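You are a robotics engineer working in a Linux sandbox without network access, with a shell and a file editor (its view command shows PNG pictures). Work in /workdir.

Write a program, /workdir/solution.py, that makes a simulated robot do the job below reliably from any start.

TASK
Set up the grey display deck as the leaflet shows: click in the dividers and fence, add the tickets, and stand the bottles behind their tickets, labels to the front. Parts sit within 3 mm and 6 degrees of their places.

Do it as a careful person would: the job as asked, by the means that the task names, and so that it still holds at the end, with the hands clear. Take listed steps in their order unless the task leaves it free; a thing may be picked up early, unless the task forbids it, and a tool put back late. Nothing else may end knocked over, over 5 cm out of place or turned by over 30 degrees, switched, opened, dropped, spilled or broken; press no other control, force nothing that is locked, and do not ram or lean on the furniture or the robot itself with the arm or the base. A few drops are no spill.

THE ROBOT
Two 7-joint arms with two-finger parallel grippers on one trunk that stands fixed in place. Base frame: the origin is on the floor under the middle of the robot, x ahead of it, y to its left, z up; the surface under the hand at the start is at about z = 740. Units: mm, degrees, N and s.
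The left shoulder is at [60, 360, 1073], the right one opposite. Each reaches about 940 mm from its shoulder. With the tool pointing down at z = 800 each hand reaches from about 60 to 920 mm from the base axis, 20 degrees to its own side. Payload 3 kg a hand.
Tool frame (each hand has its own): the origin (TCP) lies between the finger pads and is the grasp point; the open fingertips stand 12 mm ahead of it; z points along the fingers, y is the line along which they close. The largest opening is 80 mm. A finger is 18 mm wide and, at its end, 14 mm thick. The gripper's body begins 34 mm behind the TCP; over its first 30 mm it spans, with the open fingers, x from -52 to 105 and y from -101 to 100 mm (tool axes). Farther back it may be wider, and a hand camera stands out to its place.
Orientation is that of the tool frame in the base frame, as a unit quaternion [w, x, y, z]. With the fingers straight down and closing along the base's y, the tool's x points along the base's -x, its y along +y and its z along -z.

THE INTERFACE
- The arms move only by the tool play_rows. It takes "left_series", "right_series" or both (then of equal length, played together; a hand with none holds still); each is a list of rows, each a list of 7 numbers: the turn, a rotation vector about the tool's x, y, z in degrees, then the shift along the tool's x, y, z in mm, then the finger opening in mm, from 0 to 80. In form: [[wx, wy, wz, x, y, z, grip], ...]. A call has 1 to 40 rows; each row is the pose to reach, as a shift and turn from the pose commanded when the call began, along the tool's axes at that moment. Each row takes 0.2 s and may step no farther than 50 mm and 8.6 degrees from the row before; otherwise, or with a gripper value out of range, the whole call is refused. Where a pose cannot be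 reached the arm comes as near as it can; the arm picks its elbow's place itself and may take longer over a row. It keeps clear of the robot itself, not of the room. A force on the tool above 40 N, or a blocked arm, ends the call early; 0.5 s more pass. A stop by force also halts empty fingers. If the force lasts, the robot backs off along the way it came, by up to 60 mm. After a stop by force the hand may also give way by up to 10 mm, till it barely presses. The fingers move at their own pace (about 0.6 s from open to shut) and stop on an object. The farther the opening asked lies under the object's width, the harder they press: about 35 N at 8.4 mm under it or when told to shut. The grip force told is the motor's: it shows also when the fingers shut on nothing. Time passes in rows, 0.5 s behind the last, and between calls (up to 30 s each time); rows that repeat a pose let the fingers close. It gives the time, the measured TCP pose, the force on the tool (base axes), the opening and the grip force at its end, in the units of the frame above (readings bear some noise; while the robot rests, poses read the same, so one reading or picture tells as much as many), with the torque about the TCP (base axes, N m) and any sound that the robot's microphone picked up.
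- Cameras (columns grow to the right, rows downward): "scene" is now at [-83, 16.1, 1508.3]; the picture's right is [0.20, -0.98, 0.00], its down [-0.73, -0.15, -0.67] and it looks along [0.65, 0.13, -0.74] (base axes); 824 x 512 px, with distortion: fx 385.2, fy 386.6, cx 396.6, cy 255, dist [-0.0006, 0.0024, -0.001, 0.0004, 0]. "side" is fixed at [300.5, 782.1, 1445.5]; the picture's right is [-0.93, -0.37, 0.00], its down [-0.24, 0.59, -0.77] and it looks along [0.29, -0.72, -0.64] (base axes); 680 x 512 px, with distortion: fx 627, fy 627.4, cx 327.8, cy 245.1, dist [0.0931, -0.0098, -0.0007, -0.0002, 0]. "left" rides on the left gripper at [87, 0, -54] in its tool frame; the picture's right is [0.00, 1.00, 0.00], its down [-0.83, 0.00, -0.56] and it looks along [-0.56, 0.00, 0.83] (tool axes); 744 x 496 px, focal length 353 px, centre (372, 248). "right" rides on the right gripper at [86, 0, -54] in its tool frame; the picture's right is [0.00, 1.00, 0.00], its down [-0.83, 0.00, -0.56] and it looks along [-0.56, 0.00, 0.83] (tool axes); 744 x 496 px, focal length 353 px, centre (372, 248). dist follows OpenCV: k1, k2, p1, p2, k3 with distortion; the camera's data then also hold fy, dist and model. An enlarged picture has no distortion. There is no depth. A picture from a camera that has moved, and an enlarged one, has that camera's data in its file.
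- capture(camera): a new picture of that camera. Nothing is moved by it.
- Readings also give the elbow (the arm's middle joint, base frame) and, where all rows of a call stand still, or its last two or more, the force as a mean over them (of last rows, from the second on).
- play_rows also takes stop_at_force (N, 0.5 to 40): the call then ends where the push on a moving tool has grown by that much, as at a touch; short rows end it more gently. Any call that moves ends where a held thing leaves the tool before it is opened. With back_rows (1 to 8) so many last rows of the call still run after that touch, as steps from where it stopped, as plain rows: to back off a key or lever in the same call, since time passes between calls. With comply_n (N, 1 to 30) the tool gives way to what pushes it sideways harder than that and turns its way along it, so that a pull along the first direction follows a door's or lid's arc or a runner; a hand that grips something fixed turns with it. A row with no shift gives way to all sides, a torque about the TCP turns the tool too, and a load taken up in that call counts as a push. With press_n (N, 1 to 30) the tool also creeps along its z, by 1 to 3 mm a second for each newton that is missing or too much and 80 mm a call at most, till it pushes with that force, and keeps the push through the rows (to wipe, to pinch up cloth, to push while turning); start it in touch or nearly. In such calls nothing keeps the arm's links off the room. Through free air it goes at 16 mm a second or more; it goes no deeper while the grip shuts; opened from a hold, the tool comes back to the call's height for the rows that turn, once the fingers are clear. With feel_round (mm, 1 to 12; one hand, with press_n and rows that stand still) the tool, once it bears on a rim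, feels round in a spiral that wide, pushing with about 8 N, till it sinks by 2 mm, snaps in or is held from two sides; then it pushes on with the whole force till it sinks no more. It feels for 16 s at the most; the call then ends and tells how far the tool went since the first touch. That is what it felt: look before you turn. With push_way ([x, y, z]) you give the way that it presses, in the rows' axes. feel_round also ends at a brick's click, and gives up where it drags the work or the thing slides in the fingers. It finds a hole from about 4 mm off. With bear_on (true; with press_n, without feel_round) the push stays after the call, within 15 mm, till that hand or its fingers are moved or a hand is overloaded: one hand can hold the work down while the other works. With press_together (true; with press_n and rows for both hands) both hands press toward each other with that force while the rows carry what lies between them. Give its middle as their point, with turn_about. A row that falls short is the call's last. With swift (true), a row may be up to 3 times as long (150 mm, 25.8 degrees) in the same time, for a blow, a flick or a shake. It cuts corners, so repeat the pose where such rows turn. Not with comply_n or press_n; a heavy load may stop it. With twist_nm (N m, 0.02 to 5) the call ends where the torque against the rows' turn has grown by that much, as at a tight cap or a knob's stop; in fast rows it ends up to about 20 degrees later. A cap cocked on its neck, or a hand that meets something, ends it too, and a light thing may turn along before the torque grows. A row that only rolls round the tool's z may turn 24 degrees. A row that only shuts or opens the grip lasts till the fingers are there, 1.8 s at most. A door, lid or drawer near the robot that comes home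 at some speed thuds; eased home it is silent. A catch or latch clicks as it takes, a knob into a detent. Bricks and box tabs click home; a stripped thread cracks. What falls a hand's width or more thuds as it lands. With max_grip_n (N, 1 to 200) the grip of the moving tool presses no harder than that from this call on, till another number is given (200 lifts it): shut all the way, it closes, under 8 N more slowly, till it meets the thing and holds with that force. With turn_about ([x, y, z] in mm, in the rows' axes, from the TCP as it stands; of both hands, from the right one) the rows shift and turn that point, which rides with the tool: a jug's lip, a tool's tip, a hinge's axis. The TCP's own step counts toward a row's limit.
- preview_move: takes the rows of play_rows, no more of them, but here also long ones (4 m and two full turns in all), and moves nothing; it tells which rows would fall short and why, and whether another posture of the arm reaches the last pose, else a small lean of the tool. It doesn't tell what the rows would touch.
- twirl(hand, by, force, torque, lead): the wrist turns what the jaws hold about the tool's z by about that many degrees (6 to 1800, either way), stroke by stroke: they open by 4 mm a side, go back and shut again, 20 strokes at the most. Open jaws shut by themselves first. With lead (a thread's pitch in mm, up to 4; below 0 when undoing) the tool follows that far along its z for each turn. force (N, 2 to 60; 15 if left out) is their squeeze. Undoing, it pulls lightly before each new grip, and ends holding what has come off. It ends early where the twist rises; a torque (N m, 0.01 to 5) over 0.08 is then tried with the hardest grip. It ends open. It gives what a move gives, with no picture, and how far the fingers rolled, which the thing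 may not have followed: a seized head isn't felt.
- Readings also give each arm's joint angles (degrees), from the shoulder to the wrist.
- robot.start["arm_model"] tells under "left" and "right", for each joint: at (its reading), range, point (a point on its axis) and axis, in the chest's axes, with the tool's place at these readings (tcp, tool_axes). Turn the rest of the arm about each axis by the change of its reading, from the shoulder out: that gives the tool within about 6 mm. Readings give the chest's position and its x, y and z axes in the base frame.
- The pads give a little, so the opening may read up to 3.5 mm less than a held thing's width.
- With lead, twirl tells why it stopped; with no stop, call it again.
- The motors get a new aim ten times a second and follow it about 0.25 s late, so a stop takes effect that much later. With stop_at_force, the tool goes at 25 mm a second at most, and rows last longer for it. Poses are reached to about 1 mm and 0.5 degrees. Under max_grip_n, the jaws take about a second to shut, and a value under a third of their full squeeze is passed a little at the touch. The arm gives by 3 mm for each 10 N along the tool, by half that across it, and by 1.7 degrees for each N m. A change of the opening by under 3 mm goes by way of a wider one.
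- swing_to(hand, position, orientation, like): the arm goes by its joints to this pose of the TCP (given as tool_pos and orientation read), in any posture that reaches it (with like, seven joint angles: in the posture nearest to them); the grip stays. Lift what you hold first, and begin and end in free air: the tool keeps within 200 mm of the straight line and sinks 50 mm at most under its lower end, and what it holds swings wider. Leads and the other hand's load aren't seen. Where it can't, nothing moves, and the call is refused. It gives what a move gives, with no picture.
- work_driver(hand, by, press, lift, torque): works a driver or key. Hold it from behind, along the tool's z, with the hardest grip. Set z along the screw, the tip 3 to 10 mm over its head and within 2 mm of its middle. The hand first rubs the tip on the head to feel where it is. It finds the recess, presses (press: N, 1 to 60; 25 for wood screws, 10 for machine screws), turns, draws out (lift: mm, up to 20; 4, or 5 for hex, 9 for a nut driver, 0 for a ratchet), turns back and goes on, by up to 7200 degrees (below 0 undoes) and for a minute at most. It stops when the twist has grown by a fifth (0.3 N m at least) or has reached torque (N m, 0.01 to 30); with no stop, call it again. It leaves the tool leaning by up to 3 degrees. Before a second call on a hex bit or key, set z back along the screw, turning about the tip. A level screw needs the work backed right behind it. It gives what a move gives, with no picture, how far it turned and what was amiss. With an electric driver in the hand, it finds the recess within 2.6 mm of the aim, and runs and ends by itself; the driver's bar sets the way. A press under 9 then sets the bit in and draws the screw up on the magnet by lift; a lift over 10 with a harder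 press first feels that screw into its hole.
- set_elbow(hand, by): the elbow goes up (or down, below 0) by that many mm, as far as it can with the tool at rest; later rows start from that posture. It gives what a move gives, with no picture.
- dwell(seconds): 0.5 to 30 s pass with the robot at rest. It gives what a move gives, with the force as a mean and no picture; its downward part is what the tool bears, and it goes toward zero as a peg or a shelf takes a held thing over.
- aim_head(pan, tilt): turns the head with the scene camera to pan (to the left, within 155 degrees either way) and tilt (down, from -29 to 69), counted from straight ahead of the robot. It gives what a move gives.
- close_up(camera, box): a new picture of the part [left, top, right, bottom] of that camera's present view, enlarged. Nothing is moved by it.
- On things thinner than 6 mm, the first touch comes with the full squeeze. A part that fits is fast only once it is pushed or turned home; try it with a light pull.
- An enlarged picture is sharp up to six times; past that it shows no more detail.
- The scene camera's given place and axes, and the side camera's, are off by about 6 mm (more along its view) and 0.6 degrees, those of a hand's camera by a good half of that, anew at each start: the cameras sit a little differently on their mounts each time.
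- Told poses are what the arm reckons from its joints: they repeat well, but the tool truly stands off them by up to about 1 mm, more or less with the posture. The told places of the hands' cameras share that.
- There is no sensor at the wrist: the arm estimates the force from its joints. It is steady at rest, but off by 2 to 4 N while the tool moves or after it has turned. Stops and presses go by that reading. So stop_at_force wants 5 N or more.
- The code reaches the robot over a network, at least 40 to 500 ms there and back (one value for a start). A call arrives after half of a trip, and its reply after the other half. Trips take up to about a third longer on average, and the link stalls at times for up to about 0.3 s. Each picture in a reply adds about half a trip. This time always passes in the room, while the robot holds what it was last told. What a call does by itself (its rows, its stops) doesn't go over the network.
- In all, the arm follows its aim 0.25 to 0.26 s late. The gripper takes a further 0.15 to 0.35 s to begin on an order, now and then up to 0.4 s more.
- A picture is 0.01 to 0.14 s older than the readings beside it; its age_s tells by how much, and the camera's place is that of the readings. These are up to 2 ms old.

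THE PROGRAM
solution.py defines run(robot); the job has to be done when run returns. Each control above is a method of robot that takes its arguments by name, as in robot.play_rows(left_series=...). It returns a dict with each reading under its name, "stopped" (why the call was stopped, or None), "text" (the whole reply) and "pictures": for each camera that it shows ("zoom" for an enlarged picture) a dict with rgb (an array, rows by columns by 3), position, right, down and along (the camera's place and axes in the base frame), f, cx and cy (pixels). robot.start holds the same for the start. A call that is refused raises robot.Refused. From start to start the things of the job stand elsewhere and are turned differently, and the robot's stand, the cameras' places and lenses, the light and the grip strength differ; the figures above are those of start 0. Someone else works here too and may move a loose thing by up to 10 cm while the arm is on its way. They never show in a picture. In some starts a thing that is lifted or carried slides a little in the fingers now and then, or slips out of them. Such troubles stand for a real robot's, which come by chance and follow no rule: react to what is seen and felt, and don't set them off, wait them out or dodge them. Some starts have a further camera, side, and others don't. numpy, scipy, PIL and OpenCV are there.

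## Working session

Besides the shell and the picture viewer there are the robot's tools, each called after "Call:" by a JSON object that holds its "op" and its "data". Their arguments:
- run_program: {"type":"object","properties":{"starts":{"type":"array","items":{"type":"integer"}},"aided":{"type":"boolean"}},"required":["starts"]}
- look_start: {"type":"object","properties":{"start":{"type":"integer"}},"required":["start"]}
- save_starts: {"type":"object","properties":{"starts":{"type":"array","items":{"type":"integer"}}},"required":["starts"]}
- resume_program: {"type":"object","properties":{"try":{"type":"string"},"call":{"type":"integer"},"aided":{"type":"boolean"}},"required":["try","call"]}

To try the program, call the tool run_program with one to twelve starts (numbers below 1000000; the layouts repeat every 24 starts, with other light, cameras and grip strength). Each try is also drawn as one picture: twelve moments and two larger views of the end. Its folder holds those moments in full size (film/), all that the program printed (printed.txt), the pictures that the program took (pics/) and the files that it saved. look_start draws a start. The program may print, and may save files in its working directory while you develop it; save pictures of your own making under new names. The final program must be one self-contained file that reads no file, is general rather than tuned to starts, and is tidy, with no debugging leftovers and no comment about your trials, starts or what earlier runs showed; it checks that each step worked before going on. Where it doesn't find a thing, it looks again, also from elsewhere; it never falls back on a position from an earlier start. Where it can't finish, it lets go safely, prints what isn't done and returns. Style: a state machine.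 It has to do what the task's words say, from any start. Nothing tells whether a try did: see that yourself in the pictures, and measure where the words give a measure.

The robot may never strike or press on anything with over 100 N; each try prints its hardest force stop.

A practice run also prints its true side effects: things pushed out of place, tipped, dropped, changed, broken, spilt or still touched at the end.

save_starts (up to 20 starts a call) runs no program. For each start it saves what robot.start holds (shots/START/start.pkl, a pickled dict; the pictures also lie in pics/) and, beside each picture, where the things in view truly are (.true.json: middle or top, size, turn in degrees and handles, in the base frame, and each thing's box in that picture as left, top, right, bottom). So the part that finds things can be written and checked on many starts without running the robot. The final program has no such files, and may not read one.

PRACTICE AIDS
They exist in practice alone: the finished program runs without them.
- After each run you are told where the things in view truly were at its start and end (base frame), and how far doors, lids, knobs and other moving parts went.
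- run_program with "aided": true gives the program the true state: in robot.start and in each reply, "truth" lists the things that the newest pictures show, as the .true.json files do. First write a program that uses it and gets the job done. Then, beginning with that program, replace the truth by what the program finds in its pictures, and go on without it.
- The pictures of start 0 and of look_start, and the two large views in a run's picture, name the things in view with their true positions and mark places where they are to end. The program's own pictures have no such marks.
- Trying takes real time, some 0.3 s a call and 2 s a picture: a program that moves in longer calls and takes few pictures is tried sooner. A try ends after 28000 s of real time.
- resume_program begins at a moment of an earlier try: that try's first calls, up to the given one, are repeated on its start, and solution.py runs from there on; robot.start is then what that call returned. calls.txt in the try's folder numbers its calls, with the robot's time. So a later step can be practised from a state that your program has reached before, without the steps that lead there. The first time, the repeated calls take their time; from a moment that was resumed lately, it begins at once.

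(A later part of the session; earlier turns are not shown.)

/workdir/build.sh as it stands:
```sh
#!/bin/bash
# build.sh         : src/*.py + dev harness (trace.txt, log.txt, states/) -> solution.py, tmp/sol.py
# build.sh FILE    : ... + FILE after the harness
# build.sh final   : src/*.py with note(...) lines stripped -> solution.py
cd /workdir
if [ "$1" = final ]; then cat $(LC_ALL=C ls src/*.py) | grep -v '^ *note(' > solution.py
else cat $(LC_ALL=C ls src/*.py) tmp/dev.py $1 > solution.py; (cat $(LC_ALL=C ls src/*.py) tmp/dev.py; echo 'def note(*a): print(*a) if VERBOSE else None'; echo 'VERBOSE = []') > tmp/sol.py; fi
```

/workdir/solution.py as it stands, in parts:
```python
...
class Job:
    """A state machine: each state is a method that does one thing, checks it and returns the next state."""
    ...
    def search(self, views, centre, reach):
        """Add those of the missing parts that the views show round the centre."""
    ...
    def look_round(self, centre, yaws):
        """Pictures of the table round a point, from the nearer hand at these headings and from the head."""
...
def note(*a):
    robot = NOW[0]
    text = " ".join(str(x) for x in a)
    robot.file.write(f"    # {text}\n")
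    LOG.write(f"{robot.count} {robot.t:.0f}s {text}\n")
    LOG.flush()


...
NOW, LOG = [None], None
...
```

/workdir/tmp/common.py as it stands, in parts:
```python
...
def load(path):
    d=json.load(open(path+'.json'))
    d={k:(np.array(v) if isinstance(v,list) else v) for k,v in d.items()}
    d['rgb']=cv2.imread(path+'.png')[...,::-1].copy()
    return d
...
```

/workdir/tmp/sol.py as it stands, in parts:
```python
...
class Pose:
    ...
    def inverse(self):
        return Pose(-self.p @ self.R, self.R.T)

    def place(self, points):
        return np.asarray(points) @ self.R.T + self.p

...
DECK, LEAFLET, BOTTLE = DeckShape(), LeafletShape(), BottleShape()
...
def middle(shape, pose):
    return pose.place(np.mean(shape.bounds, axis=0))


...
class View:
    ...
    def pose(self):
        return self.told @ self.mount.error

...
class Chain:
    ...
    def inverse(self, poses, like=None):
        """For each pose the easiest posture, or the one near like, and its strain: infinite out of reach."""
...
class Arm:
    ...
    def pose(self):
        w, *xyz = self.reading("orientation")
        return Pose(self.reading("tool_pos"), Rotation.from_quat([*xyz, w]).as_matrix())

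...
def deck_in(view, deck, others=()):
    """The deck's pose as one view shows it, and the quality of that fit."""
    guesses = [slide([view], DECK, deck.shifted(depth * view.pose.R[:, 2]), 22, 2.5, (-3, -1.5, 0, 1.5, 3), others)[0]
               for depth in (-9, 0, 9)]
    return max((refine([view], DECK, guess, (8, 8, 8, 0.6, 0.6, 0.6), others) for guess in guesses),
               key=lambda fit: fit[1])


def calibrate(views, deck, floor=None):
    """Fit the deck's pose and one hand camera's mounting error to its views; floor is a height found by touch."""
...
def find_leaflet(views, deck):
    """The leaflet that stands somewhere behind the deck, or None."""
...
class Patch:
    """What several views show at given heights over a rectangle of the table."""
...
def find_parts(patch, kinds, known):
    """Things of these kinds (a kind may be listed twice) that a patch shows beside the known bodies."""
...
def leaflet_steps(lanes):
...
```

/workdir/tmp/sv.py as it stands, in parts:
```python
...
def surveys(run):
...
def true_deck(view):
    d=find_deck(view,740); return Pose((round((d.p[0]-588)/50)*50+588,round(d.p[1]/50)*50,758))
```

```bash
cd /workdir && cat src/f_find.py src/g_search.py src/h_facing.py src/i_plan.py
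```

```text
# ----------------------------------------------------------------------------
# Finding things
# ----------------------------------------------------------------------------

def find_deck(view, table):
    """Where the deck stands, to a centimetre or so, or None."""
    cell, floor = 8.0, table + DECK.HEIGHT
    xs, ys = np.arange(250, 1100, cell), np.arange(-600, 600, cell)
    grid = lattice(xs, ys, [floor]).reshape(len(xs), len(ys), 3)
    slate = cv2.blur(colour_share([view], "slate", grid), (26, 26))
    wood = cv2.blur(colour_share([view], "table", grid), (60, 60))
    merit, best = slate * ramp(wood, 0.1, 0.3), (0.25, None)
    for _ in range(3):
        centre = grid.reshape(-1, 3)[merit.argmax()]
        merit[np.linalg.norm(grid - centre, axis=2) < 150] = 0
        for yaw in range(-36, 37, 4):
            guess = Pose.level(*centre, yaw) @ Pose((-0.65 * DECK.DEPTH, 0, 0))
            pose, score = slide([view], DECK, guess, 44, 4)
            if score > best[0]:
                best = (score, pose)
    return best[1]


def deck_in(view, deck, others=()):
    """The deck's pose as one view shows it, and the quality of that fit."""
    guesses = [slide([view], DECK, deck.shifted(depth * view.pose.R[:, 2]), 22, 2.5, (-3, -1.5, 0, 1.5, 3), others)[0]
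               for depth in (-9, 0, 9)]
    return max((refine([view], DECK, guess, (8, 8, 8, 0.6, 0.6, 0.6), others) for guess in guesses),
               key=lambda fit: fit[1])


def calibrate(views, deck, floor=None):
    """Fit the deck's pose and one hand camera's mounting error to its views; floor is a height found by touch."""
    fits = [(view, *deck_in(view, deck)) for view in views]
    fits = sorted((fit for fit in fits if fit[2] > 0.5), key=lambda fit: -fit[2])
    if len(fits) < 3:
        return None
    matches = [Match(view, DECK, seen, 1.0) for view, seen, _ in fits]
    for match, (_, seen, share) in zip(matches, fits):
        match.reweigh(seen, 0.4)
        match.weights *= (share / fits[0][2]) ** 4

    def residuals(x):
        pose, error, wobbles = Pose.level(*x[:4]), Pose.of(x[4:10]), x[10:].reshape(-1, 6)
        misses = [match.misses(pose, match.view.told @ error @ Pose.of(wobble)) * match.weights / 0.6
                  for match, wobble in zip(matches, wobbles)]
        return np.concatenate([*misses, x[4:10] / (3, 3, 6, 0.3, 0.3, 0.3),
                               (wobbles / (0.4, 0.4, 0.4, 0.05, 0.05, 0.05)).ravel(),
                               [0 if floor is None else (x[2] - floor) / 0.1]])
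    x = solve(residuals, np.r_[fits[0][1].p, fits[0][1].yaw, np.zeros(6 + 6 * len(fits))])
    for reach in (3.0, 2.0, 1.4):
        deck, views[0].mount.error = Pose.level(*x[:4]), Pose.of(x[4:10])
        matches = [Match(view, DECK, deck, reach) for view, _, _ in fits]
        for match, wobble in zip(matches, x[10:].reshape(-1, 6)):
            match.reweigh(deck, reach / 3, match.view.pose @ Pose.of(wobble))
        x = solve(residuals, x, rounds=1)
    views[0].mount.error = Pose.of(x[4:10])
    return Pose.level(*x[:4])


def find_leaflet(views, deck):
    """The leaflet that stands somewhere behind the deck, or None."""
    guess = deck @ Pose((DECK.DEPTH + 110, 0, -DECK.HEIGHT))
    others = [(DECK, deck)]
    pose = slide(views, LEAFLET, guess, 120, 6, range(-15, 16, 3), others)[0]
    pose = slide(views, LEAFLET, pose, 8, 2, range(-2, 3), others)[0]
    pose, share = refine(views, LEAFLET, pose, (5, 5, 1, 0, 0.5, 2), others)
    return pose if share > 0.25 else None


def plan_points(leaflet):
    """On the leaflet's view from above: for each lane from the left, the middles of its two bottles."""
    points = lattice([0], (-126.4, -150.8, -175.2), (61.2, 80.4)).reshape(3, 2, 3)
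    return (leaflet @ LEAFLET.SHEET).place(points)


def read_lanes(view, leaflet):
    """The products of the lanes from left to right, by their colours on the leaflet, or None."""
    axes = (leaflet @ LEAFLET.SHEET).R
    ring = np.array([turn(X * angle) @ Y for angle in range(0, 360, 45)]) @ axes.T
    shifts = lattice([0], np.arange(-9, 9.1, 1.5), np.arange(-9, 9.1, 1.5)) @ axes.T
    centres = plan_points(leaflet)[:, None, :, None] + shifts[:, None, None]
    fit = {}
    for product, kind in BOTTLE_KINDS.items():
        (body, _), _, (cap, _) = kind.paints
        fit[product] = (colour_share([view], body, centres + 6.3 * ring)
                        + colour_share([view], cap, centres + 2.0 * ring)).mean((2, 3))
    orders = sorted((sum(fit[product][lane] for lane, product in enumerate(order)).max(), order)
                    for order in itertools.permutations(BOTTLE_KINDS))
    note("lanes", orders[-1], orders[-2])
    return orders[-1][1] if orders[-1][0] - orders[-2][0] > 0.5 else None


class Patch:
    """What several views show at given heights over a rectangle of the table."""
    CELL = 2.0

    def __init__(self, views, level, low, high, ignored):
        self.views, self.level, self.low = views, level, np.array(low, float)
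        self.size = tuple(int(n) for n in np.subtract(high, low) / self.CELL)
        self.masks = [view.uncovered(ignored) for view in views]
        self.layers = {}

    def flatten(self, view, image, height):
        """The image laid on the level plane at this height; columns run along x and rows along y."""
        R = view.pose.R
        to_camera = np.column_stack([R[0] * self.CELL, R[1] * self.CELL,
                                     view.pose.local([*self.low, self.level + height])])
        lens = np.array([[view.f, 0, view.centre[0]], [0, view.f, view.centre[1]], [0, 0, 1]])
        return cv2.warpPerspective(image, lens @ to_camera, self.size, flags=cv2.INTER_LINEAR | cv2.WARP_INVERSE_MAP)

    def layer(self, what, height):
        """A material's share, or for "edges" their doubled direction, as a mean over the views."""
        if (what, height) not in self.layers:
            total, count = 0, 0
            for view, mask in zip(self.views, self.masks):
                shown = cv2.erode(self.flatten(view, mask, height), np.ones((3, 3)))
                if what == "edges":
                    seen = edge_ways(self.flatten(view, view.tone, height), 0.04)
                else:
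                    seen = self.flatten(view, colours(view)[what], height)[..., None]
                total, count = total + seen * shown[..., None], count + shown[..., None]
            self.layers[what, height] = cv2.GaussianBlur(total / np.maximum(count, 1.5), (0, 0), 0.8)
        return self.layers[what, height]

    def along(self, what, points, yaw, ways=None):
        """The layer's mean at these points, turned by yaw, for each place of their origin."""
        cells = np.rint(points @ turn(Z * yaw).T / self.CELL).astype(int)
        reach, total = np.abs(cells[:, :2]).max(), 0
        for height in np.unique(cells[:, 2]):
            layer, here = self.layer(what, height * self.CELL), cells[:, 2] == height
            if ways is not None:
                angle = 2 * np.radians(yaw + ways + 90)
                layer = layer @ np.array([np.cos(angle), np.sin(angle)], np.float32)
            kernel = np.zeros((2 * reach + 1, 2 * reach + 1), np.float32)
            np.add.at(kernel, (cells[here, 1] + reach, cells[here, 0] + reach), 1 / len(points))
            total = total + cv2.filter2D(layer, -1, kernel, borderType=cv2.BORDER_CONSTANT)
        return total

    def merit(self, kind, rest, yaw):
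        paints = [self.along(material, rest.place(points), yaw) for material, points in kind.paints]
        if kind.shape is BOTTLE:
            return (paints[0] + 0.1) * (paints[1] + 0.4) * (paints[2] + 0.3)
        return (paints[0] + 0.2) * self.along("edges", rest.place(kind.shape.ridges), yaw, 0)

    def guesses(self, kind, rest, count):
        """The likeliest poses of a kind of part that rests in this way."""
        reach = np.abs(rest.place(np.vstack([points for _, points in kind.paints]))[:, :2]).max()
        period = 360 if rest.lean > 1 else 0 if kind.shape is BOTTLE else 180
        yaws = np.linspace(0, period, 1 + int(period * reach / 230), endpoint=False)
        best, best_yaw = np.full(self.size[::-1], -1.0), np.zeros(self.size[::-1])
        for yaw in yaws:
            merit = self.merit(kind, rest, yaw)
            best_yaw[merit > best] = yaw
            best = np.maximum(best, merit)
        found = []
        for _ in range(count):
            row, column = np.unravel_index(best.argmax(), best.shape)
            x, y = self.low + self.CELL * np.array([column, row])
            found.append((best[row, column], Pose.level(x, y, self.level, best_yaw[row, column])))
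            cv2.circle(best, (int(column), int(row)), int(max(reach / 2, 22) / self.CELL), -1, -1)
        return found


def settle(views, shape, pose, others, span=6.0, turns=(-3, 0, 3)):
    """Fit the pose of a resting part, and tell what share of its edges the views bear out."""
    centre = middle(shape, pose)[None]
    views = [view for view in views if view.holds(view.project(centre), 0) and not view.hidden(centre, others)]
    views = sorted(views, key=lambda view: -view.scale(centre[0]))[:7]
    if not views:
        return pose, 0.0
    pose = slide(views, shape, pose, span, 1.5, turns, others)[0]
    freedom = np.abs(np.array([[4, 4, 0.5], [0, 0, 3]]) @ pose.R).ravel()
    return refine(views, shape, pose, np.where(freedom > 0.3, freedom, 0), others)


def borne_out(views, shape, pose, others):
    """The share of a part's edges that the views show at this pose, or less if one of its ends is missing."""
    matches = [Match(view, shape, pose, 1.2, others) for view in views]
    low, high = shape.bounds
    axis = (high - low).argmax()
    expected = np.concatenate([m.expected[:, axis] for m in matches])
    shown = np.concatenate([m.points[m.agreeing(pose), axis] for m in matches])
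    shares = [len(shown) / max(len(expected), 20)]
    for end in (low[axis], high[axis]):
        count = (np.abs(expected - end) < 14).sum()
        shares.append(0.25 + (np.abs(shown - end) < 14).sum() / count if count > 5 else 1)
    return min(shares)


def overlap(shape, pose, bodies):
    points = pose.place(shape.skin)
    return any(other.distance(at.local(points)).min() < 0.5 for other, at in bodies)


def find_parts(patch, kinds, known):
    """Things of these kinds (a kind may be listed twice) that a patch shows beside the known bodies."""
    guesses = [(merit, kind, level @ rest) for kind in dict.fromkeys(kinds) for rest in kind.shape.rests
               for merit, level in patch.guesses(kind, rest, 2 + 2 * kinds.count(kind))]
    found, missing = [], list(kinds)
    for merit, kind, pose in sorted(guesses, key=lambda guess: -guess[0]):
        bodies = [(thing.shape, thing.pose) for thing in found]
        if merit > 0.35 and kind in missing and not overlap(kind.shape, pose, bodies):
            pose, share = settle(patch.views, kind.shape, pose, known + bodies)
            note("  guess", kind.name, "%.2f %.2f" % (merit, share), middle(kind.shape, pose).round())
            if share > 0.42 and merit * share > 0.22:
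                found.append(Thing(kind, pose))
                missing.remove(kind)
    for thing in found:
        others = known + [(other.shape, other.pose) for other in found if other is not thing]
        thing.pose, thing.sure = face(patch.views, thing.shape, thing.pose, others)
    return found


class TableMap:
    """Where the table is bare but for the known parts."""

    def __init__(self, patch, things):
        bare = (patch.layer("table", 0) > 0.4).astype(np.uint8)
        for thing in things:
            cells = (corners(thing.shape, thing.pose, 18)[:, :2] - patch.low) / patch.CELL
            cv2.fillConvexPoly(bare, cv2.convexHull(cells.astype(np.int32)), 1)
        bare = np.pad(cv2.medianBlur(bare, 5)[1:-1, 1:-1], 1)
        self.room = cv2.distanceTransform(bare, cv2.DIST_L2, 3) * patch.CELL
        self.low, self.cell = patch.low, patch.CELL

    def bare_around(self, points):
        """How far the bare table reaches round the points."""
        return sample(self.room, (points[..., :2] - self.low) / self.cell)


def frontal(view, points, normals, others):
    """How squarely a view sees each surface point; zero where it does not."""
    flat = points.reshape(-1, 3)
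    shown = view.holds(view.project(flat)) & ~view.hidden(flat, [*view.blockers, *others])
    return np.maximum((unit(view.pose.p - points) * normals).sum(-1), 0) * shown.reshape(points.shape[:-1])


def around(pose, angles, heights):
    """Points on a bottle's side, a row for each height, and their normals."""
    a = np.radians(angles)
    normals = np.column_stack([np.cos(a), np.sin(a), 0 * a])
    return pose.place(BOTTLE.RADIUS * normals + np.multiply.outer(heights, Z)[:, None]), normals @ pose.R.T


def label_roughly(views, pose, others):
    """The turn about a bottle's axis to the middle of its label, from where label and bare side show."""
    angles, evidence = np.arange(-180, 180, 4.0), 0
    points, normals = around(pose, angles, np.array([11, 16, 86, 90, 28, 36, 44, 52, 62, 72.0]))
    for view in views:
        tones = sample(view.tone, view.project(points))
        contrast = np.linalg.norm(np.median(tones[4:], 0)[None] - tones[:4], axis=2).min(0)
        weight = ramp(frontal(view, points[2:], normals, others).min(0), 0.25, 0.5)
        evidence = evidence + weight * (2 * ramp(contrast, 0.15, 0.4) - 1)
    offsets = np.abs(wrap(angles[:, None] - angles))
    return angles[(np.tanh((BOTTLE.LABEL_SPAN / 2 - offsets) / 25) @ np.tanh(evidence)).argmax()]


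def label_exactly(views, pose, others):
    """The same turn from the round mark in the middle of the label, or None if no view shows that."""
    pixel = np.radians(BOTTLE.RADIUS)
    x, z = np.meshgrid(np.arange(-29, 30) * pixel, np.arange(-22, 23) * pixel)
    mark = (np.hypot(x, z) < 8.8) & ~((z > -5.2) & (np.abs(x) < 0.42 * (5.8 - z)))
    mark = cv2.GaussianBlur(mark.astype(np.float32), (0, 0), 1.5)
    angles = np.arange(-209, 210.0)
    points, normals = around(pose, angles, BOTTLE.MARK_HEIGHT + np.arange(-30, 31) * pixel)
    sightings = []
    for view in views:
        strip = sample(view.tone, view.project(points)).mean(2)
        square = frontal(view, points[30], normals, others)
        weight = np.minimum(square[8:-50], square[50:-8]) * square[29:-29]
        fit = np.abs(cv2.matchTemplate(strip, mark, cv2.TM_CCOEFF_NORMED)).max(0) * (weight > 0.04)
        i = fit.argmax()
        if fit[i] > 0.62:
            sightings.append((weight[i] * min(view.scale(points[30, i + 29]), 3) * fit[i] ** 4, angles[i + 29]))
    if not sightings:
        return None
    weights, found = np.array(sightings).T
    offsets = wrap(found - found[weights.argmax()])
    return found[weights.argmax()] + np.average(offsets, weights=weights * (np.abs(offsets) < 12))


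def print_evidence(views, pose, others):
    """Positive if a ticket's print is on the side where this pose has it (its -y), negative if opposite."""
    evidence = 0.0
    for view, side in itertools.product(views, (-1, 1)):
        points = pose.place(lattice(np.arange(-16, 17, 1.5), [2 * side], np.arange(15, 32, 1.5)))
        square = frontal(view, points, side * pose.R[:, 1], others).min()
        tones = sample(view.tone, view.project(points))
        pattern = np.linalg.norm(tones - tones.mean(0), axis=1).mean()
        evidence -= side * ramp(square * view.scale(pose.p), 0.25, 0.8) * (2 * ramp(pattern, 0.07, 0.17) - 1)
    return evidence


def corner_evidence(views, pose, others):
    """Positive if a divider's big round corner is at the end where this pose has it, negative if opposite."""
    evidence = 0.0
    for view, (sign, turned) in itertools.product(views, ((1, pose), (-1, pose @ HALF_TURN))):
        points, normals = view.outline(DIVIDER, turned, others)
        corner = (np.abs(points[:, 0]) > 50) & (points[:, 2] > 48)
        square = abs(unit(view.pose.p - pose.p) @ pose.R[:, 1])
        if corner.sum() > 3:
            score = view.edge_score(turned.place(points[corner]), normals[corner], 0.8).mean()
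            evidence += sign * 5 * score * ramp(square * view.scale(pose.p), 0.2, 0.8)
    return evidence


def face(views, shape, pose, others):
    """The pose turned so that label, print or round corner is where the views show it, and how sure that is."""
    if shape is BOTTLE:
        exact = label_exactly(views, pose, others)
        angle = label_roughly(views, pose, others) if exact is None else exact
        return pose @ Pose(R=turn(Z * angle)), 0.5 if exact is None else 1.0
    evidence = {TICKET: print_evidence, DIVIDER: corner_evidence}.get(shape, lambda *_: 1.0)(views, pose, others)
    return pose if evidence >= 0 else pose @ HALF_TURN, abs(evidence)


# ----------------------------------------------------------------------------
# Choosing hand, grasp and way
# ----------------------------------------------------------------------------

@dataclass(eq=False)
class Grasp:
    pose: Pose       # of the tool, in the part's frame
    width: float     # of the part between the pads
    slack: float     # the fingers come and go this much wider
    cost: float
    onward: bool     # it can take a standing part into the deck, or stand a lying one up


def plate_grasps(shape):
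    """By its faces, at its top edge."""
    offsets = [s * x for x in (0, 15, 30, 58) for s in ((1, -1) if x else (1,)) if x < shape.length / 2 - 15]
    return [Grasp(pointing_down((x, 0, shape.height - depth), yaw, tilt), shape.THICKNESS, 14,
                  abs(x) / 20 + abs(tilt) / 12 + (8 - depth) / 8, True)
            for x, depth, yaw, tilt in itertools.product(offsets, (8, 3), (0, 180), (0, 10, -10, 20, -20))]


def cap_grasps():
    """From above; for the deck, the camera must be on the label's side."""
    return [Grasp(pointing_down((0, 0, 137), 180 + yaw, tilt), 2 * BOTTLE.CAP_RADIUS, 14,
                  min(abs(yaw), 60) / 30 + abs(tilt) / 10, abs(yaw) <= 40 and tilt >= 0)
            for yaw in range(-180, 180, 20) for tilt in (0, 8, 16, 24, -12, -24)]


def body_grasps(pose):
    """Across a lying bottle; to stand it up, the camera must be on the cap's side."""
    up = heading(pose.R[2])
    grasps = []
    for roll, pitch, end in itertools.product((0, 8, -8, 15, -15, 20, -20), (0, 10, 20), (1, -1)):
        out = turn(Z * (up + roll)) @ turn(-Y * pitch)
        axes = out @ np.column_stack([end * Z, end * Y, -X])
        grasps.append(Grasp(Pose(Z * 68 + (3 + abs(roll) / 5) * out[:, 0], axes), 2 * BOTTLE.RADIUS, 10,
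                            abs(roll) / 8 + abs(pitch - 13) / 20, end > 0))
    return grasps


def grasps_for(shape, pose):
    if shape is BOTTLE:
        return cap_grasps() if pose.lean < 45 else body_grasps(pose)
    return plate_grasps(shape)


@dataclass(eq=False)
class Move:
    """One hand takes a thing and sets it down at the target."""
    cost: float
    thing: Thing
    arm: Arm
    grasp: Grasp
    target: Pose = None
    nudges: int = 0


class Planner:
    """Finds the next move that brings one thing nearer to its place."""
    DETOUR = 4.0     # the cost of setting a thing down on the way

    def __init__(self, world, arms, thing):
        self.world, self.arms, self.thing = world, arms, thing
        self.obstacles = world.obstacles(without=thing)

    def tightness(self, arm, grasp, tool, posture):
        """The cost of how near the hand comes to other things at a grasp and on its way in."""
        shape = hand(grasp.width + grasp.slack)
        room = min(self.obstacles.room(shape, tool @ Pose(-Z * back)) for back in (0, 12, 30))
        if room < 2.5 or self.obstacles.room_for_arm(arm.chain, posture) < 8:
            return np.inf
        body = tool.place(shape.skin[shape.skin[:, 2] < -34 + 1e-6])
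        unknown = (body[:, 2] < self.world.table + 45) & (self.world.map.bare_around(body) == 0)
        return 4 * np.exp(-room / 4) + 1.5 * unknown.any()

    def holds(self, pose, grasps):
        """The moves that can take the thing at this pose, cheapest first."""
        moves = []
        for arm in self.arms if grasps else ():
            tools = [pose @ grasp.pose for grasp in grasps]
            postures, strains = arm.chain.inverse(tools)
            strains = (strains + arm.chain.inverse([tool.shifted(Z * 70) for tool in tools], postures)[1]) / 2
            moves += [Move(grasp.cost + strain + self.tightness(arm, grasp, tool, posture), self.thing, arm, grasp)
                      for grasp, tool, posture, strain in zip(grasps, tools, postures, strains) if strain < np.inf]
        return sorted((move for move in moves if move.cost < np.inf), key=lambda move: move.cost)

    def spots(self, goal):
        """A few free places on the table, each with its cost."""
        shape = self.thing.shape
        reach = np.ptp(shape.bounds, axis=0)[:2].max() / 2 if self.thing.pose.lean < 45 else 50
        grid = self.world.deck.place(lattice(np.arange(-260, 200, 15), np.arange(-400, 400, 15), [-DECK.HEIGHT]))
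        bare = self.world.map.bare_around(grid)
        free = cKDTree(self.obstacles.points[:, :2]).query(grid[:, :2])[0]
        way = sum(np.linalg.norm(grid - end.p, axis=1) for end in (self.thing.pose, goal))
        costs = way / 400 + 2 * np.exp((reach - np.minimum(bare, free)) / 50)
        costs[(bare < reach + 20) | (free < reach + 25)] = np.inf
        spots = []
        while len(spots) < 5 and costs.min() < np.inf:
            spots.append((costs.min(), grid[costs.argmin()]))
            costs[np.linalg.norm(grid - spots[-1][1], axis=1) < 70] = np.inf
        return spots

    def via(self, firsts, seconds, rest, goal):
        """The best of the first moves, to a spot on the table from which a second one can go on."""
        stages = [(cost, Pose.level(*spot, yaw) @ rest)
                  for cost, spot in self.spots(goal) for yaw in range(0, 360, 24)]
        legs = [[move for arm in self.arms for move in [m for m in moves if m.arm is arm][:3]]
                for moves in (firsts, seconds)]
        if not (stages and legs[0] and legs[1]):
            return None
        reach = {move: move.arm.chain.inverse([stage @ move.grasp.pose for _, stage in stages])
                 for move in legs[0] + legs[1]}

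        @cache
        def tightness(move, i):
            return self.tightness(move.arm, move.grasp, stages[i][1] @ move.grasp.pose, reach[move][0][i])
        options = [(cost + a.cost + b.cost + reach[a][1][i] + reach[b][1][i] + (a.arm is not b.arm), a, b, i)
                   for a in legs[0] for b in legs[1] for i, (cost, _) in enumerate(stages)]
        best = Move(np.inf, self.thing, None, None)
        for cost, a, b, i in sorted(options, key=lambda option: option[0]):
            if cost >= best.cost:
                break
            cost += tightness(a, i) + tightness(b, i)
            if cost < best.cost and self.obstacles.distance(self.thing.shape, stages[i][1]) > 15:
                best = Move(cost, self.thing, a.arm, a.grasp, stages[i][1])
        return best if best.arm else None

    def next_move(self, goal):
        """Straight to the goal if that is easy, else by way of the table; None if there is no way."""
        shape, pose = self.thing.shape, self.thing.pose
        lasts = self.holds(goal, [grasp for grasp in grasps_for(shape, goal) if grasp.onward])
        grasps = grasps_for(shape, pose)
        if pose.lean > 45:
            firsts = self.holds(pose, grasps)
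            move = self.via([m for m in firsts if m.grasp.onward], lasts, Pose(), goal)
            raisers = sorted((grasp for grasp in grasps if grasp.onward), key=lambda grasp: grasp.cost)[:1]
            centre = middle(shape, pose)
            return move or self.via(firsts, [Move(self.DETOUR, self.thing, arm, grasp)
                                             for arm in self.arms for grasp in raisers],
                                    pose.shifted(-np.array([*centre[:2], self.world.table])), goal)
        ends = {(move.arm, move.grasp): move.cost - move.grasp.cost for move in lasts}
        direct = min((Move(m.cost + ends[m.arm, m.grasp], self.thing, m.arm, m.grasp, goal)
                      for m in self.holds(pose, list(dict.fromkeys(last.grasp for last in lasts)))
                      if (m.arm, m.grasp) in ends), key=lambda move: move.cost, default=None)
        if direct and direct.cost < self.DETOUR + 3:
            return direct
        staged = self.via(self.holds(pose, grasps), lasts, Pose(), goal)
        return direct if direct and (not staged or direct.cost < staged.cost + self.DETOUR - 2) else staged
```

View /workdir/runs/016_start4/film.png

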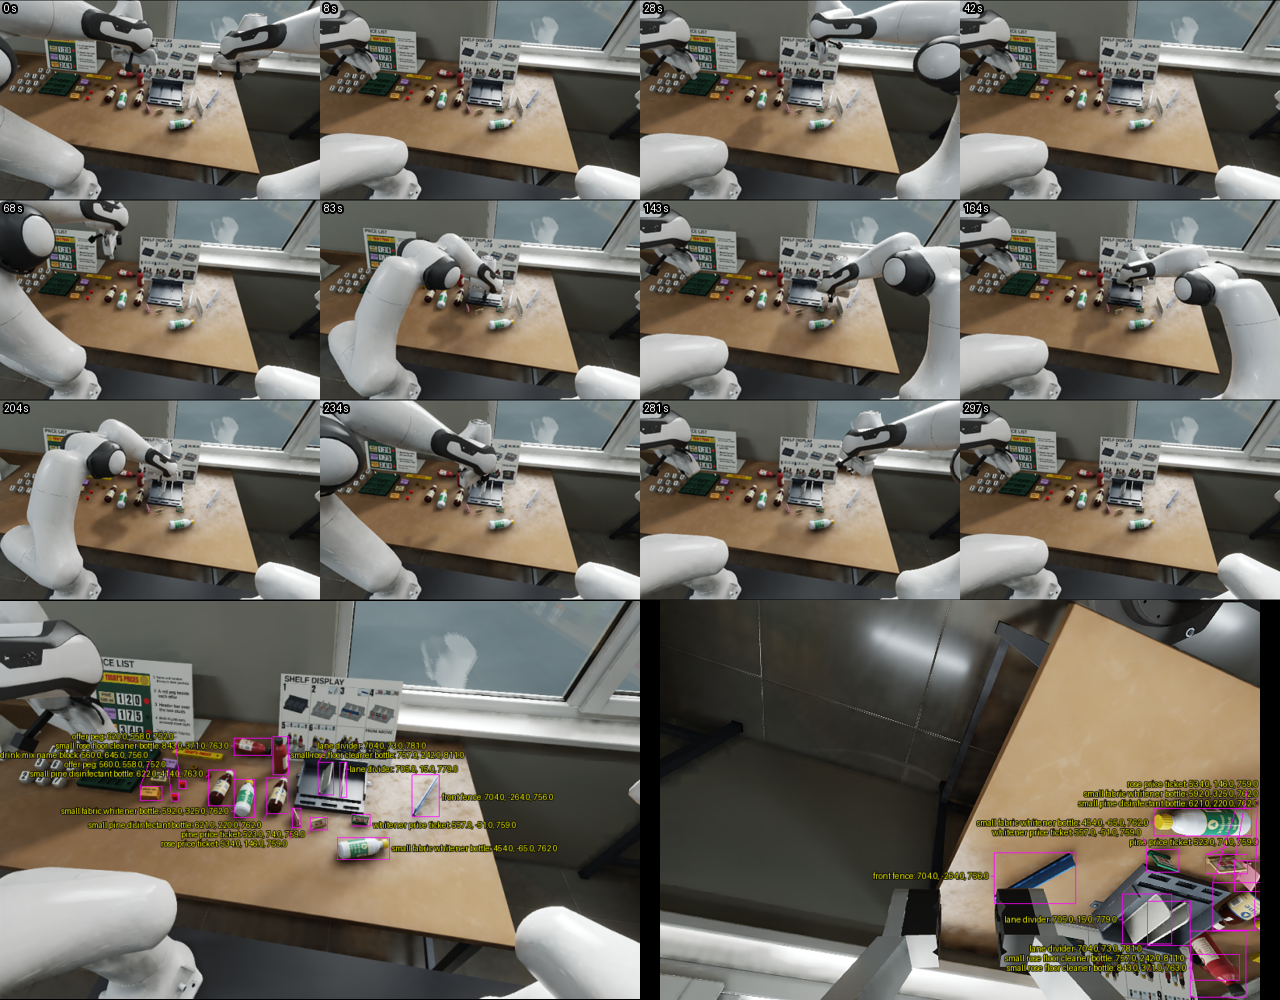

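```bash
cd /workdir && sed -n '/^78 /,/^90 /p' runs/016_start4/trace.txt | cut -c1-260; python3 - <<'E'
import pickle
t=pickle.load(open('/workdir/runs/016_start4/truths.pkl','rb'))
k=sorted(t)
for c in k:
    if c>80 and c<95:
        print(c,[ {a:b for a,b in x.items() if a!='box'} for x in t[c] if 'divider' in x['name']])
E
```

```text
78 192s cpu0.0 play_rows l n1 p[ 600.8 -168.5  790.7] z[   0   -1 -100] q[40 59  6 69 -6 52 61] f[ 1 -1  0] gap 3.5  | 
    #  gap 3.5 [-0.1  0.5 -0.2]
79 194s cpu0.0 play_rows l n4 p[ 600.6 -168.5  820.5] z[   0    0 -100] q[40 56  6 70 -6 54 61] f[ 0 -1 -3] gap 3.5  | 
80 198s cpu0.4 play_rows l n16 p[645.   86.1 873. ] z[   0    0 -100] q[ 10  32  16 105 -12  44 -22] f[1 1 3] gap 3.5  | 
81 198s cpu0.0 capture left
    #   deck 0.93 [-0.2 -0.1  0.1  0.  -0.  -0. ]
82 198s cpu0.1 close_up scene
    #   kept 0.98 [ 0.6 -0.2 -0.3 -0.  -0.   0.1] TRUE d[-0.  -0.7 -0.4] yaw -0 tilt 0/0.1
    #   slid 0.98 [ 0.6 -0.2 -0.3 -0.1  0.1  0.1] TRUE d[-0.  -0.8 -0.4] yaw -1 tilt 0/0.2
83 204s cpu0.9 play_rows l n13 p[697.9  85.2 840. ] z[   0    0 -100] q[19 42  6 92 -5 46 26] f[ 1  1 -1] gap 0.0  | 
84 205s cpu0.0 play_rows l n3 p[697.9  85.1 840.1] z[   0    0 -100] q[19 42  6 92 -5 46 26] f[ 1  1 -1] gap 0.0  | stopped in row 1 (left hand): the held thing left the tool; the commanded pose is now the measured one
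    # align: the left arm was stopped: stopped in row 1 (left hand): the held thing left the tool; the commanded pose is now the measured one
85 206s cpu0.0 play_rows l n1 p[697.8  85.2 839.9] z[   0    0 -100] q[19 42  6 92 -5 46 26] f[ 0  0 -2] gap 17.9  | 
86 208s cpu0.0 play_rows l n4 p[697.6  85.6 880.2] z[   0    0 -100] q[18 38  6 92 -5 50 26] f[ 0  0 -2] gap 17.9  | 
87 213s cpu0.4 play_rows l n19 p[ 712.7  122.3 1012.3] z[   0    0 -100] q[  0  31  26  86 -14  66 -85] f[1 3 3] gap 17.9  | 
88 213s cpu0.0 capture left
89 218s cpu0.4 play_rows l n16 p[ 660.7  100.4 1012.8] z[   0    0 -100] q[11 22 14 98 -6 61  4] f[1 2 1] gap 17.9  | 
90 218s cpu0.0 capture left
81 [{'name': 'lane divider', 'centre': [705.0, 15.0, 779.0], 'size': [12.0, 120.0, 58.0], 'yaw': -90.0, 'tilt': 0, 'foot_top_z': [750.0, 808.0]}, {'name': 'lane divider', 'centre': [645.0, 86.0, 851.0], 'size': [12.0, 120.0, 58.0], 'yaw': -145.0, 'tilt': 0, 'foot_top_z': [822.0, 880.0]}]
82 [{'name': 'lane divider', 'centre': [705.0, 15.0, 779.0], 'size': [12.0, 120.0, 58.0], 'yaw': -90.0, 'tilt': 0, 'foot_top_z': [750.0, 808.0]}, {'name': 'lane divider', 'centre': [645.0, 86.0, 851.0], 'size': [12.0, 120.0, 58.0], 'yaw': -145.0, 'tilt': 0, 'foot_top_z': [822.0, 880.0]}]
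88 [{'name': 'lane divider', 'centre': [705.0, 15.0, 779.0], 'size': [12.0, 120.0, 58.0], 'yaw': -90.0, 'tilt': 0, 'foot_top_z': [750.0, 808.0]}, {'name': 'lane divider', 'centre': [704.0, 73.0, 781.0], 'size': [12.0, 120.0, 58.0], 'yaw': -92.0, 'tilt': 31, 'foot_top_z': [749.0, 813.0]}]
90 [{'name': 'lane divider', 'centre': [705.0, 15.0, 779.0], 'size': [12.0, 120.0, 58.0], 'yaw': -90.0, 'tilt': 0, 'foot_top_z': [750.0, 808.0]}, {'name': 'lane divider', 'centre': [704.0, 73.0, 781.0], 'size': [12.0, 120.0, 58.0], 'yaw': -92.0, 'tilt': 31, 'foot_top_z': [749.0, 813.0]}]
92 [{'name': 'lane divider', 'centre': [705.0, 15.0, 779.0], 'size': [12.0, 120.0, 58.0], 'yaw': -90.0, 'tilt': 0, 'foot_top_z': [750.0, 808.0]}, {'name': 'lane divider', 'centre': [704.0, 73.0, 781.0], 'size': [12.0, 120.0, 58.0], 'yaw': -92.0, 'tilt': 31, 'foot_top_z': [749.0, 813.0]}]
94 [{'name': 'lane divider', 'centre': [705.0, 15.0, 779.0], 'size': [12.0, 120.0, 58.0], 'yaw': -90.0, 'tilt': 0, 'foot_top_z': [750.0, 808.0]}, {'name': 'lane divider', 'centre': [704.0, 73.0, 781.0], 'size': [12.0, 120.0, 58.0], 'yaw': -92.0, 'tilt': 31, 'foot_top_z': [749.0, 813.0]}]
```

```bash
cd /workdir && cat > tmp/exp_skip.py <<'E'


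def look_again_skip(self):
    if self.last_seen is not None:
        centre = np.array([*self.last_seen[:2], self.world.table])
        views = self.look_round(centre, np.array([-90, 0, 90]))
        self.search(views, centre, (260, 260))
        self.last_seen = None
    if self.missing:
        words = self.missing[0].name.split()
        note("FALLEN:", self.missing[0].name, [(t["centre"], t["yaw"], t["tilt"]) for t in NOW[0].truth if all(w in t["name"] for w in words) and "centre" in t][-2:])
        if self.step:
            self.step.done = True
        self.missing, self.troubles = [], 0
    return self.choose


look_again_skip.__name__ = "look_again"
Job.look_again = look_again_skip
E
echo 3 > tmp/patience.txt; ./build.sh tmp/exp_skip.py; python3 -c "import ast;ast.parse(open('/workdir/solution.py').read())"
```

```text
(no output)
```

Call:
{"op": "run_program", "data": {"starts": [5,6,7,8,9,10,11,12], "aided": true}}

```text
start 5: the simulator could not run this start; take another

start 6: the simulator could not run this start; take another

start 7: the simulator could not run this start; take another

start 8: the program did not end by itself; ended at 85 s after 44 calls; force stops 0; side effects: none; picture: runs/017_start8/film.png
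truly, at the start (base frame, mm): pine price ticket middle [592.0, 86.0, 759.0], turned -67.0 degrees; small pine disinfectant bottle middle [668.0, 234.0, 762.0], turned -86.0 degrees; small pine disinfectant bottle middle [656.0, 413.0, 763.0], turned -105.0 degrees; whitener price ticket middle [583.0, -68.0, 759.0], turned -74.0 degrees; small fabric whitener bottle middle [676.0, 314.0, 762.0], turned -91.0 degrees; small fabric whitener bottle middle [490.0, -64.0, 762.0], turned 148.0 degrees; rose price ticket middle [617.0, 157.0, 759.0], turned 125.0 degrees; small rose floor cleaner bottle middle [807.0, 385.0, 763.0], turned 170.0 degrees; small rose floor cleaner bottle middle [801.0, 226.0, 811.0], turned 49.0 degrees; lane divider middle [696.0, -109.0, 769.0], turned -111.0 degrees; lane divider middle [778.0, -161.0, 769.0], turned -88.0 degrees; front fence middle [763.0, -224.0, 756.0], turned 9.0 degrees; offer peg middle [610.0, 558.0, 752.0], turned 90.0 degrees; thumb nut middle [730.0, 493.0, 747.0], turned 90.0 degrees; offer peg middle [670.0, 558.0, 752.0], turned 90.0 degrees
truly, at the end (base frame, mm): pine price ticket middle [592.0, 86.0, 759.0], turned -67.0 degrees; small pine disinfectant bottle middle [668.0, 234.0, 762.0], turned -86.0 degrees; small pine disinfectant bottle middle [656.0, 413.0, 763.0], turned -105.0 degrees; whitener price ticket middle [583.0, -68.0, 759.0], turned -74.0 degrees; small fabric whitener bottle middle [676.0, 314.0, 762.0], turned -91.0 degrees; small fabric whitener bottle middle [490.0, -64.0, 762.0], turned 148.0 degrees; rose price ticket middle [617.0, 157.0, 759.0], turned 125.0 degrees; small rose floor cleaner bottle middle [807.0, 385.0, 763.0], turned 170.0 degrees; small rose floor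 cleaner bottle middle [801.0, 226.0, 811.0], turned 49.0 degrees; lane divider middle [696.0, -109.0, 769.0], turned -111.0 degrees; lane divider middle [778.0, -161.0, 769.0], turned -88.0 degrees; front fence middle [763.0, -224.0, 756.0], turned 9.0 degrees; offer peg middle [610.0, 558.0, 752.0], turned 90.0 degrees; drink mix name block middle [610.0, 645.0, 756.0], turned -85.0 degrees

start 9: the simulator could not run this start; take another

start 10: the simulator could not run this start; take another

start 11: the simulator could not run this start; take another

start 12: the program did not end by itself; ended at 96 s after 44 calls; force stops 0; side effects: none; picture: runs/017_start12/film.png
truly, at the start (base frame, mm): pine price ticket middle [522.0, 9.0, 759.0], turned -63.0 degrees; small pine disinfectant bottle middle [601.0, 184.0, 762.0], turned -84.0 degrees; small pine disinfectant bottle middle [620.0, 351.0, 763.0], turned -97.0 degrees; whitener price ticket middle [563.0, -114.0, 759.0], turned -150.0 degrees; small fabric whitener bottle middle [626.0, 263.0, 762.0], turned -91.0 degrees; small fabric whitener bottle middle [448.0, -127.0, 762.0], turned -164.0 degrees; rose price ticket middle [510.0, 99.0, 759.0], turned -80.0 degrees; small rose floor cleaner bottle middle [857.0, 316.0, 763.0], turned 157.0 degrees; small rose floor cleaner bottle middle [755.0, 185.0, 811.0], turned 40.0 degrees; lane divider middle [721.0, -169.0, 769.0], turned -85.0 degrees; lane divider middle [624.0, -238.0, 769.0], turned -92.0 degrees; front fence middle [769.0, -302.0, 756.0], turned 6.0 degrees
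truly, at the end (base frame, mm): pine price ticket middle [522.0, 9.0, 759.0], turned -63.0 degrees; small pine disinfectant bottle middle [601.0, 184.0, 762.0], turned -84.0 degrees; small pine disinfectant bottle middle [620.0, 351.0, 763.0], turned -97.0 degrees; whitener price ticket middle [563.0, -114.0, 759.0], turned -150.0 degrees; small fabric whitener bottle middle [626.0, 263.0, 762.0], turned -91.0 degrees; small fabric whitener bottle middle [448.0, -127.0, 762.0], turned -164.0 degrees; rose price ticket middle [510.0, 99.0, 759.0], turned -80.0 degrees; small rose floor cleaner bottle middle [857.0, 316.0, 763.0], turned 157.0 degrees; small rose floor cleaner bottle middle [755.0, 185.0, 811.0], turned 40.0 degrees; lane divider middle [721.0, -169.0, 769.0], turned -85.0 degrees; lane divider middle [624.0, -238.0, 769.0], turned -92.0 degrees; front fence middle [769.0, -302.0, 756.0], turned 6.0 degrees; offer peg middle [560.0, 508.0, 752.0], turned 90.0 degrees; drink mix name block middle [560.0, 595.0, 756.0], turned -85.0 degrees; offer peg middle [620.0, 508.0, 752.0], turned 90.0 degrees; pine name block middle [632.0, 595.0, 756.0], turned -88.0 degrees
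```

```bash
cd /workdir; ls runs | tail; for r in runs/017_*; do echo $r; ls $r; tail -3 $r/log.txt | cut -c1-200; tail -5 $r/printed.txt | cut -c1-300; done; free -m; df -h /workdir /tmp | cat; nproc; uptime
```

```text
015_start9
016_start4
017_start10
017_start11
017_start12
017_start5
017_start6
017_start7
017_start8
017_start9
runs/017_start10
log.txt
pics
printed.txt
solution.py
trace.txt
truths.pkl
38 71s deck [638.5 -50.4 757.9   0.    0.    0.1] [ 0.1 -0.1  0. ]
40 83s anchor 0.9330453563714903
41 83s lanes (np.float64(4.1950809097616), ('pine', 'whitener', 'rose')) (np.float64(1.8799651936569717), ('whitener', 'pine', 'rose'))
runs/017_start11
log.txt
pics
printed.txt
solution.py
trace.txt
truths.pkl
39 79s deck [588.7 101.3 757.9   0.    0.   -0. ] [ 0.1 -0.2  0. ]
41 83s anchor 0.9481641468682506
42 83s lanes (np.float64(4.337898587808013), ('pine', 'whitener', 'rose')) (np.float64(1.9860822223126888), ('rose', 'whitener', 'pine'))
runs/017_start12
calls.txt
film
film.png
log.txt
pics
printed.txt
solution.py
trace.txt
truths.pkl
40 79s deck [587.9  -0.6 757.5   0.    0.   -0. ] [-0.3 -0.3 -0. ]
43 92s anchor 0.9848812095032398
44 92s lanes (np.float64(5.572209216654301), ('pine', 'whitener', 'rose')) (np.float64(2.3141566207632422), ('rose', 'whitener', 'pine'))
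runs/017_start5
log.txt
pics
printed.txt
solution.py
trace.txt
truths.pkl
40 81s deck [637.7  99.1 757.9   0.    0.    0. ] [-0.  0. -0.]
42 93s anchor 0.978401727861771
43 93s lanes (np.float64(4.985397919546813), ('pine', 'whitener', 'rose')) (np.float64(2.28988077462418), ('rose', 'whitener', 'pine'))
runs/017_start6
log.txt
pics
printed.txt
solution.py
trace.txt
truths.pkl
39 76s deck [637.2 100.1 757.9   0.    0.   -0. ] [ 0.2 -0.7 -0. ]
41 80s anchor 1.0
42 80s lanes (np.float64(4.8268247379455715), ('pine', 'whitener', 'rose')) (np.float64(2.8116688691079617), ('rose', 'whitener', 'pine'))
runs/017_start7
log.txt
pics
printed.txt
solution.py
trace.txt
truths.pkl
40 74s deck [637.4 100.2 757.7   0.    0.   -0. ] [ 0.2  0.4 -0. ]
43 94s anchor 0.9978401727861771
44 94s lanes (np.float64(5.545530296862125), ('pine', 'whitener', 'rose')) (np.float64(2.4695874680764973), ('rose', 'whitener', 'pine'))
runs/017_start8
calls.txt
film
film.png
log.txt
pics
printed.txt
solution.py
trace.txt
truths.pkl
41 71s deck [637.9  50.2 758.5   0.    0.    0. ] [ 0.1  1.  -0. ]
43 82s anchor 0.9827213822894169
44 82s lanes (np.float64(5.305147936567664), ('pine', 'whitener', 'rose')) (np.float64(2.7166040628799237), ('rose', 'whitener', 'pine'))
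runs/017_start9
log.txt
pics
printed.txt
solution.py
trace.txt
truths.pkl
40 74s deck [588.   51.  757.9   0.    0.    0. ] [ 0.3 -0.1 -0. ]
43 86s anchor 0.9892008639308856
44 86s lanes (np.float64(4.996959357522428), ('pine', 'whitener', 'rose')) (np.float64(2.3008197823073715), ('rose', 'whitener', 'pine'))
               total        used        free      shared  buff/cache   available
Mem:            3984         337        3684          13         172        3646
Swap:              0           0           0
Filesystem      Size  Used Avail Use% Mounted on
/dev/vda        252G  2.4G   79G   3% /
/dev/vda        252G  2.4G   79G   3% /
2
 02:12:59 up  3:11,  0 users,  load average: 6.12, 11.24, 7.87
```

```bash
cd /workdir && cat > tmp/t_mem.py <<'E'
import sys,time,resource
from sv import *
def mem(s): print(s,'%.0f MB'%(resource.getrusage(0).ru_maxrss/1024),'cpu %.1f'%time.process_time())
mem('import')
g=surveys('/workdir/runs/017_start8')[0]
mem('load')
deck=true_deck(g['scene'][0]); mem('deck')
lf=find_leaflet(g['zoom'][:2],deck); mem('leaflet')
for s in('left','right'): d=calibrate(g[s],deck,758)
mem('cal')
for v in g['zoom']:
    dd,sh=deck_in(v,d); v.mount.error=v.told.inverse()@d@dd.inverse()@v.pose
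views=g['zoom'][:2]+g['left']+g['right']
lf=find_leaflet(views,d); mem('leaflet')
known=[(DECK,d),(LEAFLET,lf)]
c=d.place((60,20,0))
patch=Patch(views,740,c[:2]-(340,520),c[:2]+(340,520),known)
kinds=[s.kind for s in leaflet_steps(['pine','whitener','rose'])]
import cProfile,pstats
pr=cProfile.Profile(); pr.enable()
f=find_parts(patch,kinds,known); pr.disable(); mem('search')
for t in f: print(t.kind.name,middle(t.shape,t.pose).round(1),round(t.pose.yaw),round(t.sure,2))
print(len(patch.layers),[len(v.cache) for v in views])
pstats.Stats(pr).sort_stats('tottime').print_stats(8)
E
cd tmp && python3 t_mem.py 2>&1 | cut -c1-150 | grep -v '^$'
```

```text
import 80 MB cpu 0.8
load 240 MB cpu 1.4
deck 296 MB cpu 2.2
leaflet 307 MB cpu 2.6
cal 351 MB cpu 9.5
leaflet 432 MB cpu 13.3
search 845 MB cpu 78.2
whitener bottle [675.3 313.9 762.9] -91 1.0
whitener bottle [488.9 -63.6 762.8] 149 1.0
pine bottle [666.5 235.3 761.7] -86 1.0
pine bottle [655.9 416.1 762.3] 73 1.0
rose bottle [808.2 386.6 762.9] -10 1.0
rose ticket [616.7 157.1 760.1] 125 1.45
whitener ticket [582.  -67.4 759.4] -75 1.98
fence [ 762.5 -224.   756.7] 9 1.0
pine ticket [591.7  85.9 759.2] -67 1.12
rose bottle [801.  226.7 811.3] -85 1.0
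divider [ 694.9 -109.1  770.2] 159 3.67
divider [ 777.  -161.   769.5] -178 4.56
73 [5, 5, 6, 6, 8, 7, 8, 5, 6, 5, 7, 7, 10, 5]
         1200711 function calls in 62.043 seconds
   Ordered by: internal time
   List reduced from 273 to 8 due to restriction <8>
   ncalls  tottime  percall  cumtime  percall filename:lineno(function)
     4020   48.145    0.012   48.145    0.012 {filter2D}
     2044    3.310    0.002    3.310    0.002 {warpPerspective}
     1242    1.520    0.001   56.377    0.045 /workdir/tmp/sol.py:1088(along)
    61751    1.286    0.000    1.286    0.000 {method 'reduce' of 'numpy.ufunc' objects}
      160    0.785    0.005    0.785    0.005 /workdir/tmp/sol.py:31(wrap)
       86    0.450    0.005    0.848    0.010 /workdir/tmp/sol.py:330(edge_ways)
     4020    0.442    0.000    6.314    0.002 /workdir/tmp/sol.py:1074(layer)
      946    0.441    0.000    2.116    0.002 /workdir/tmp/sol.py:388(hidden)
```

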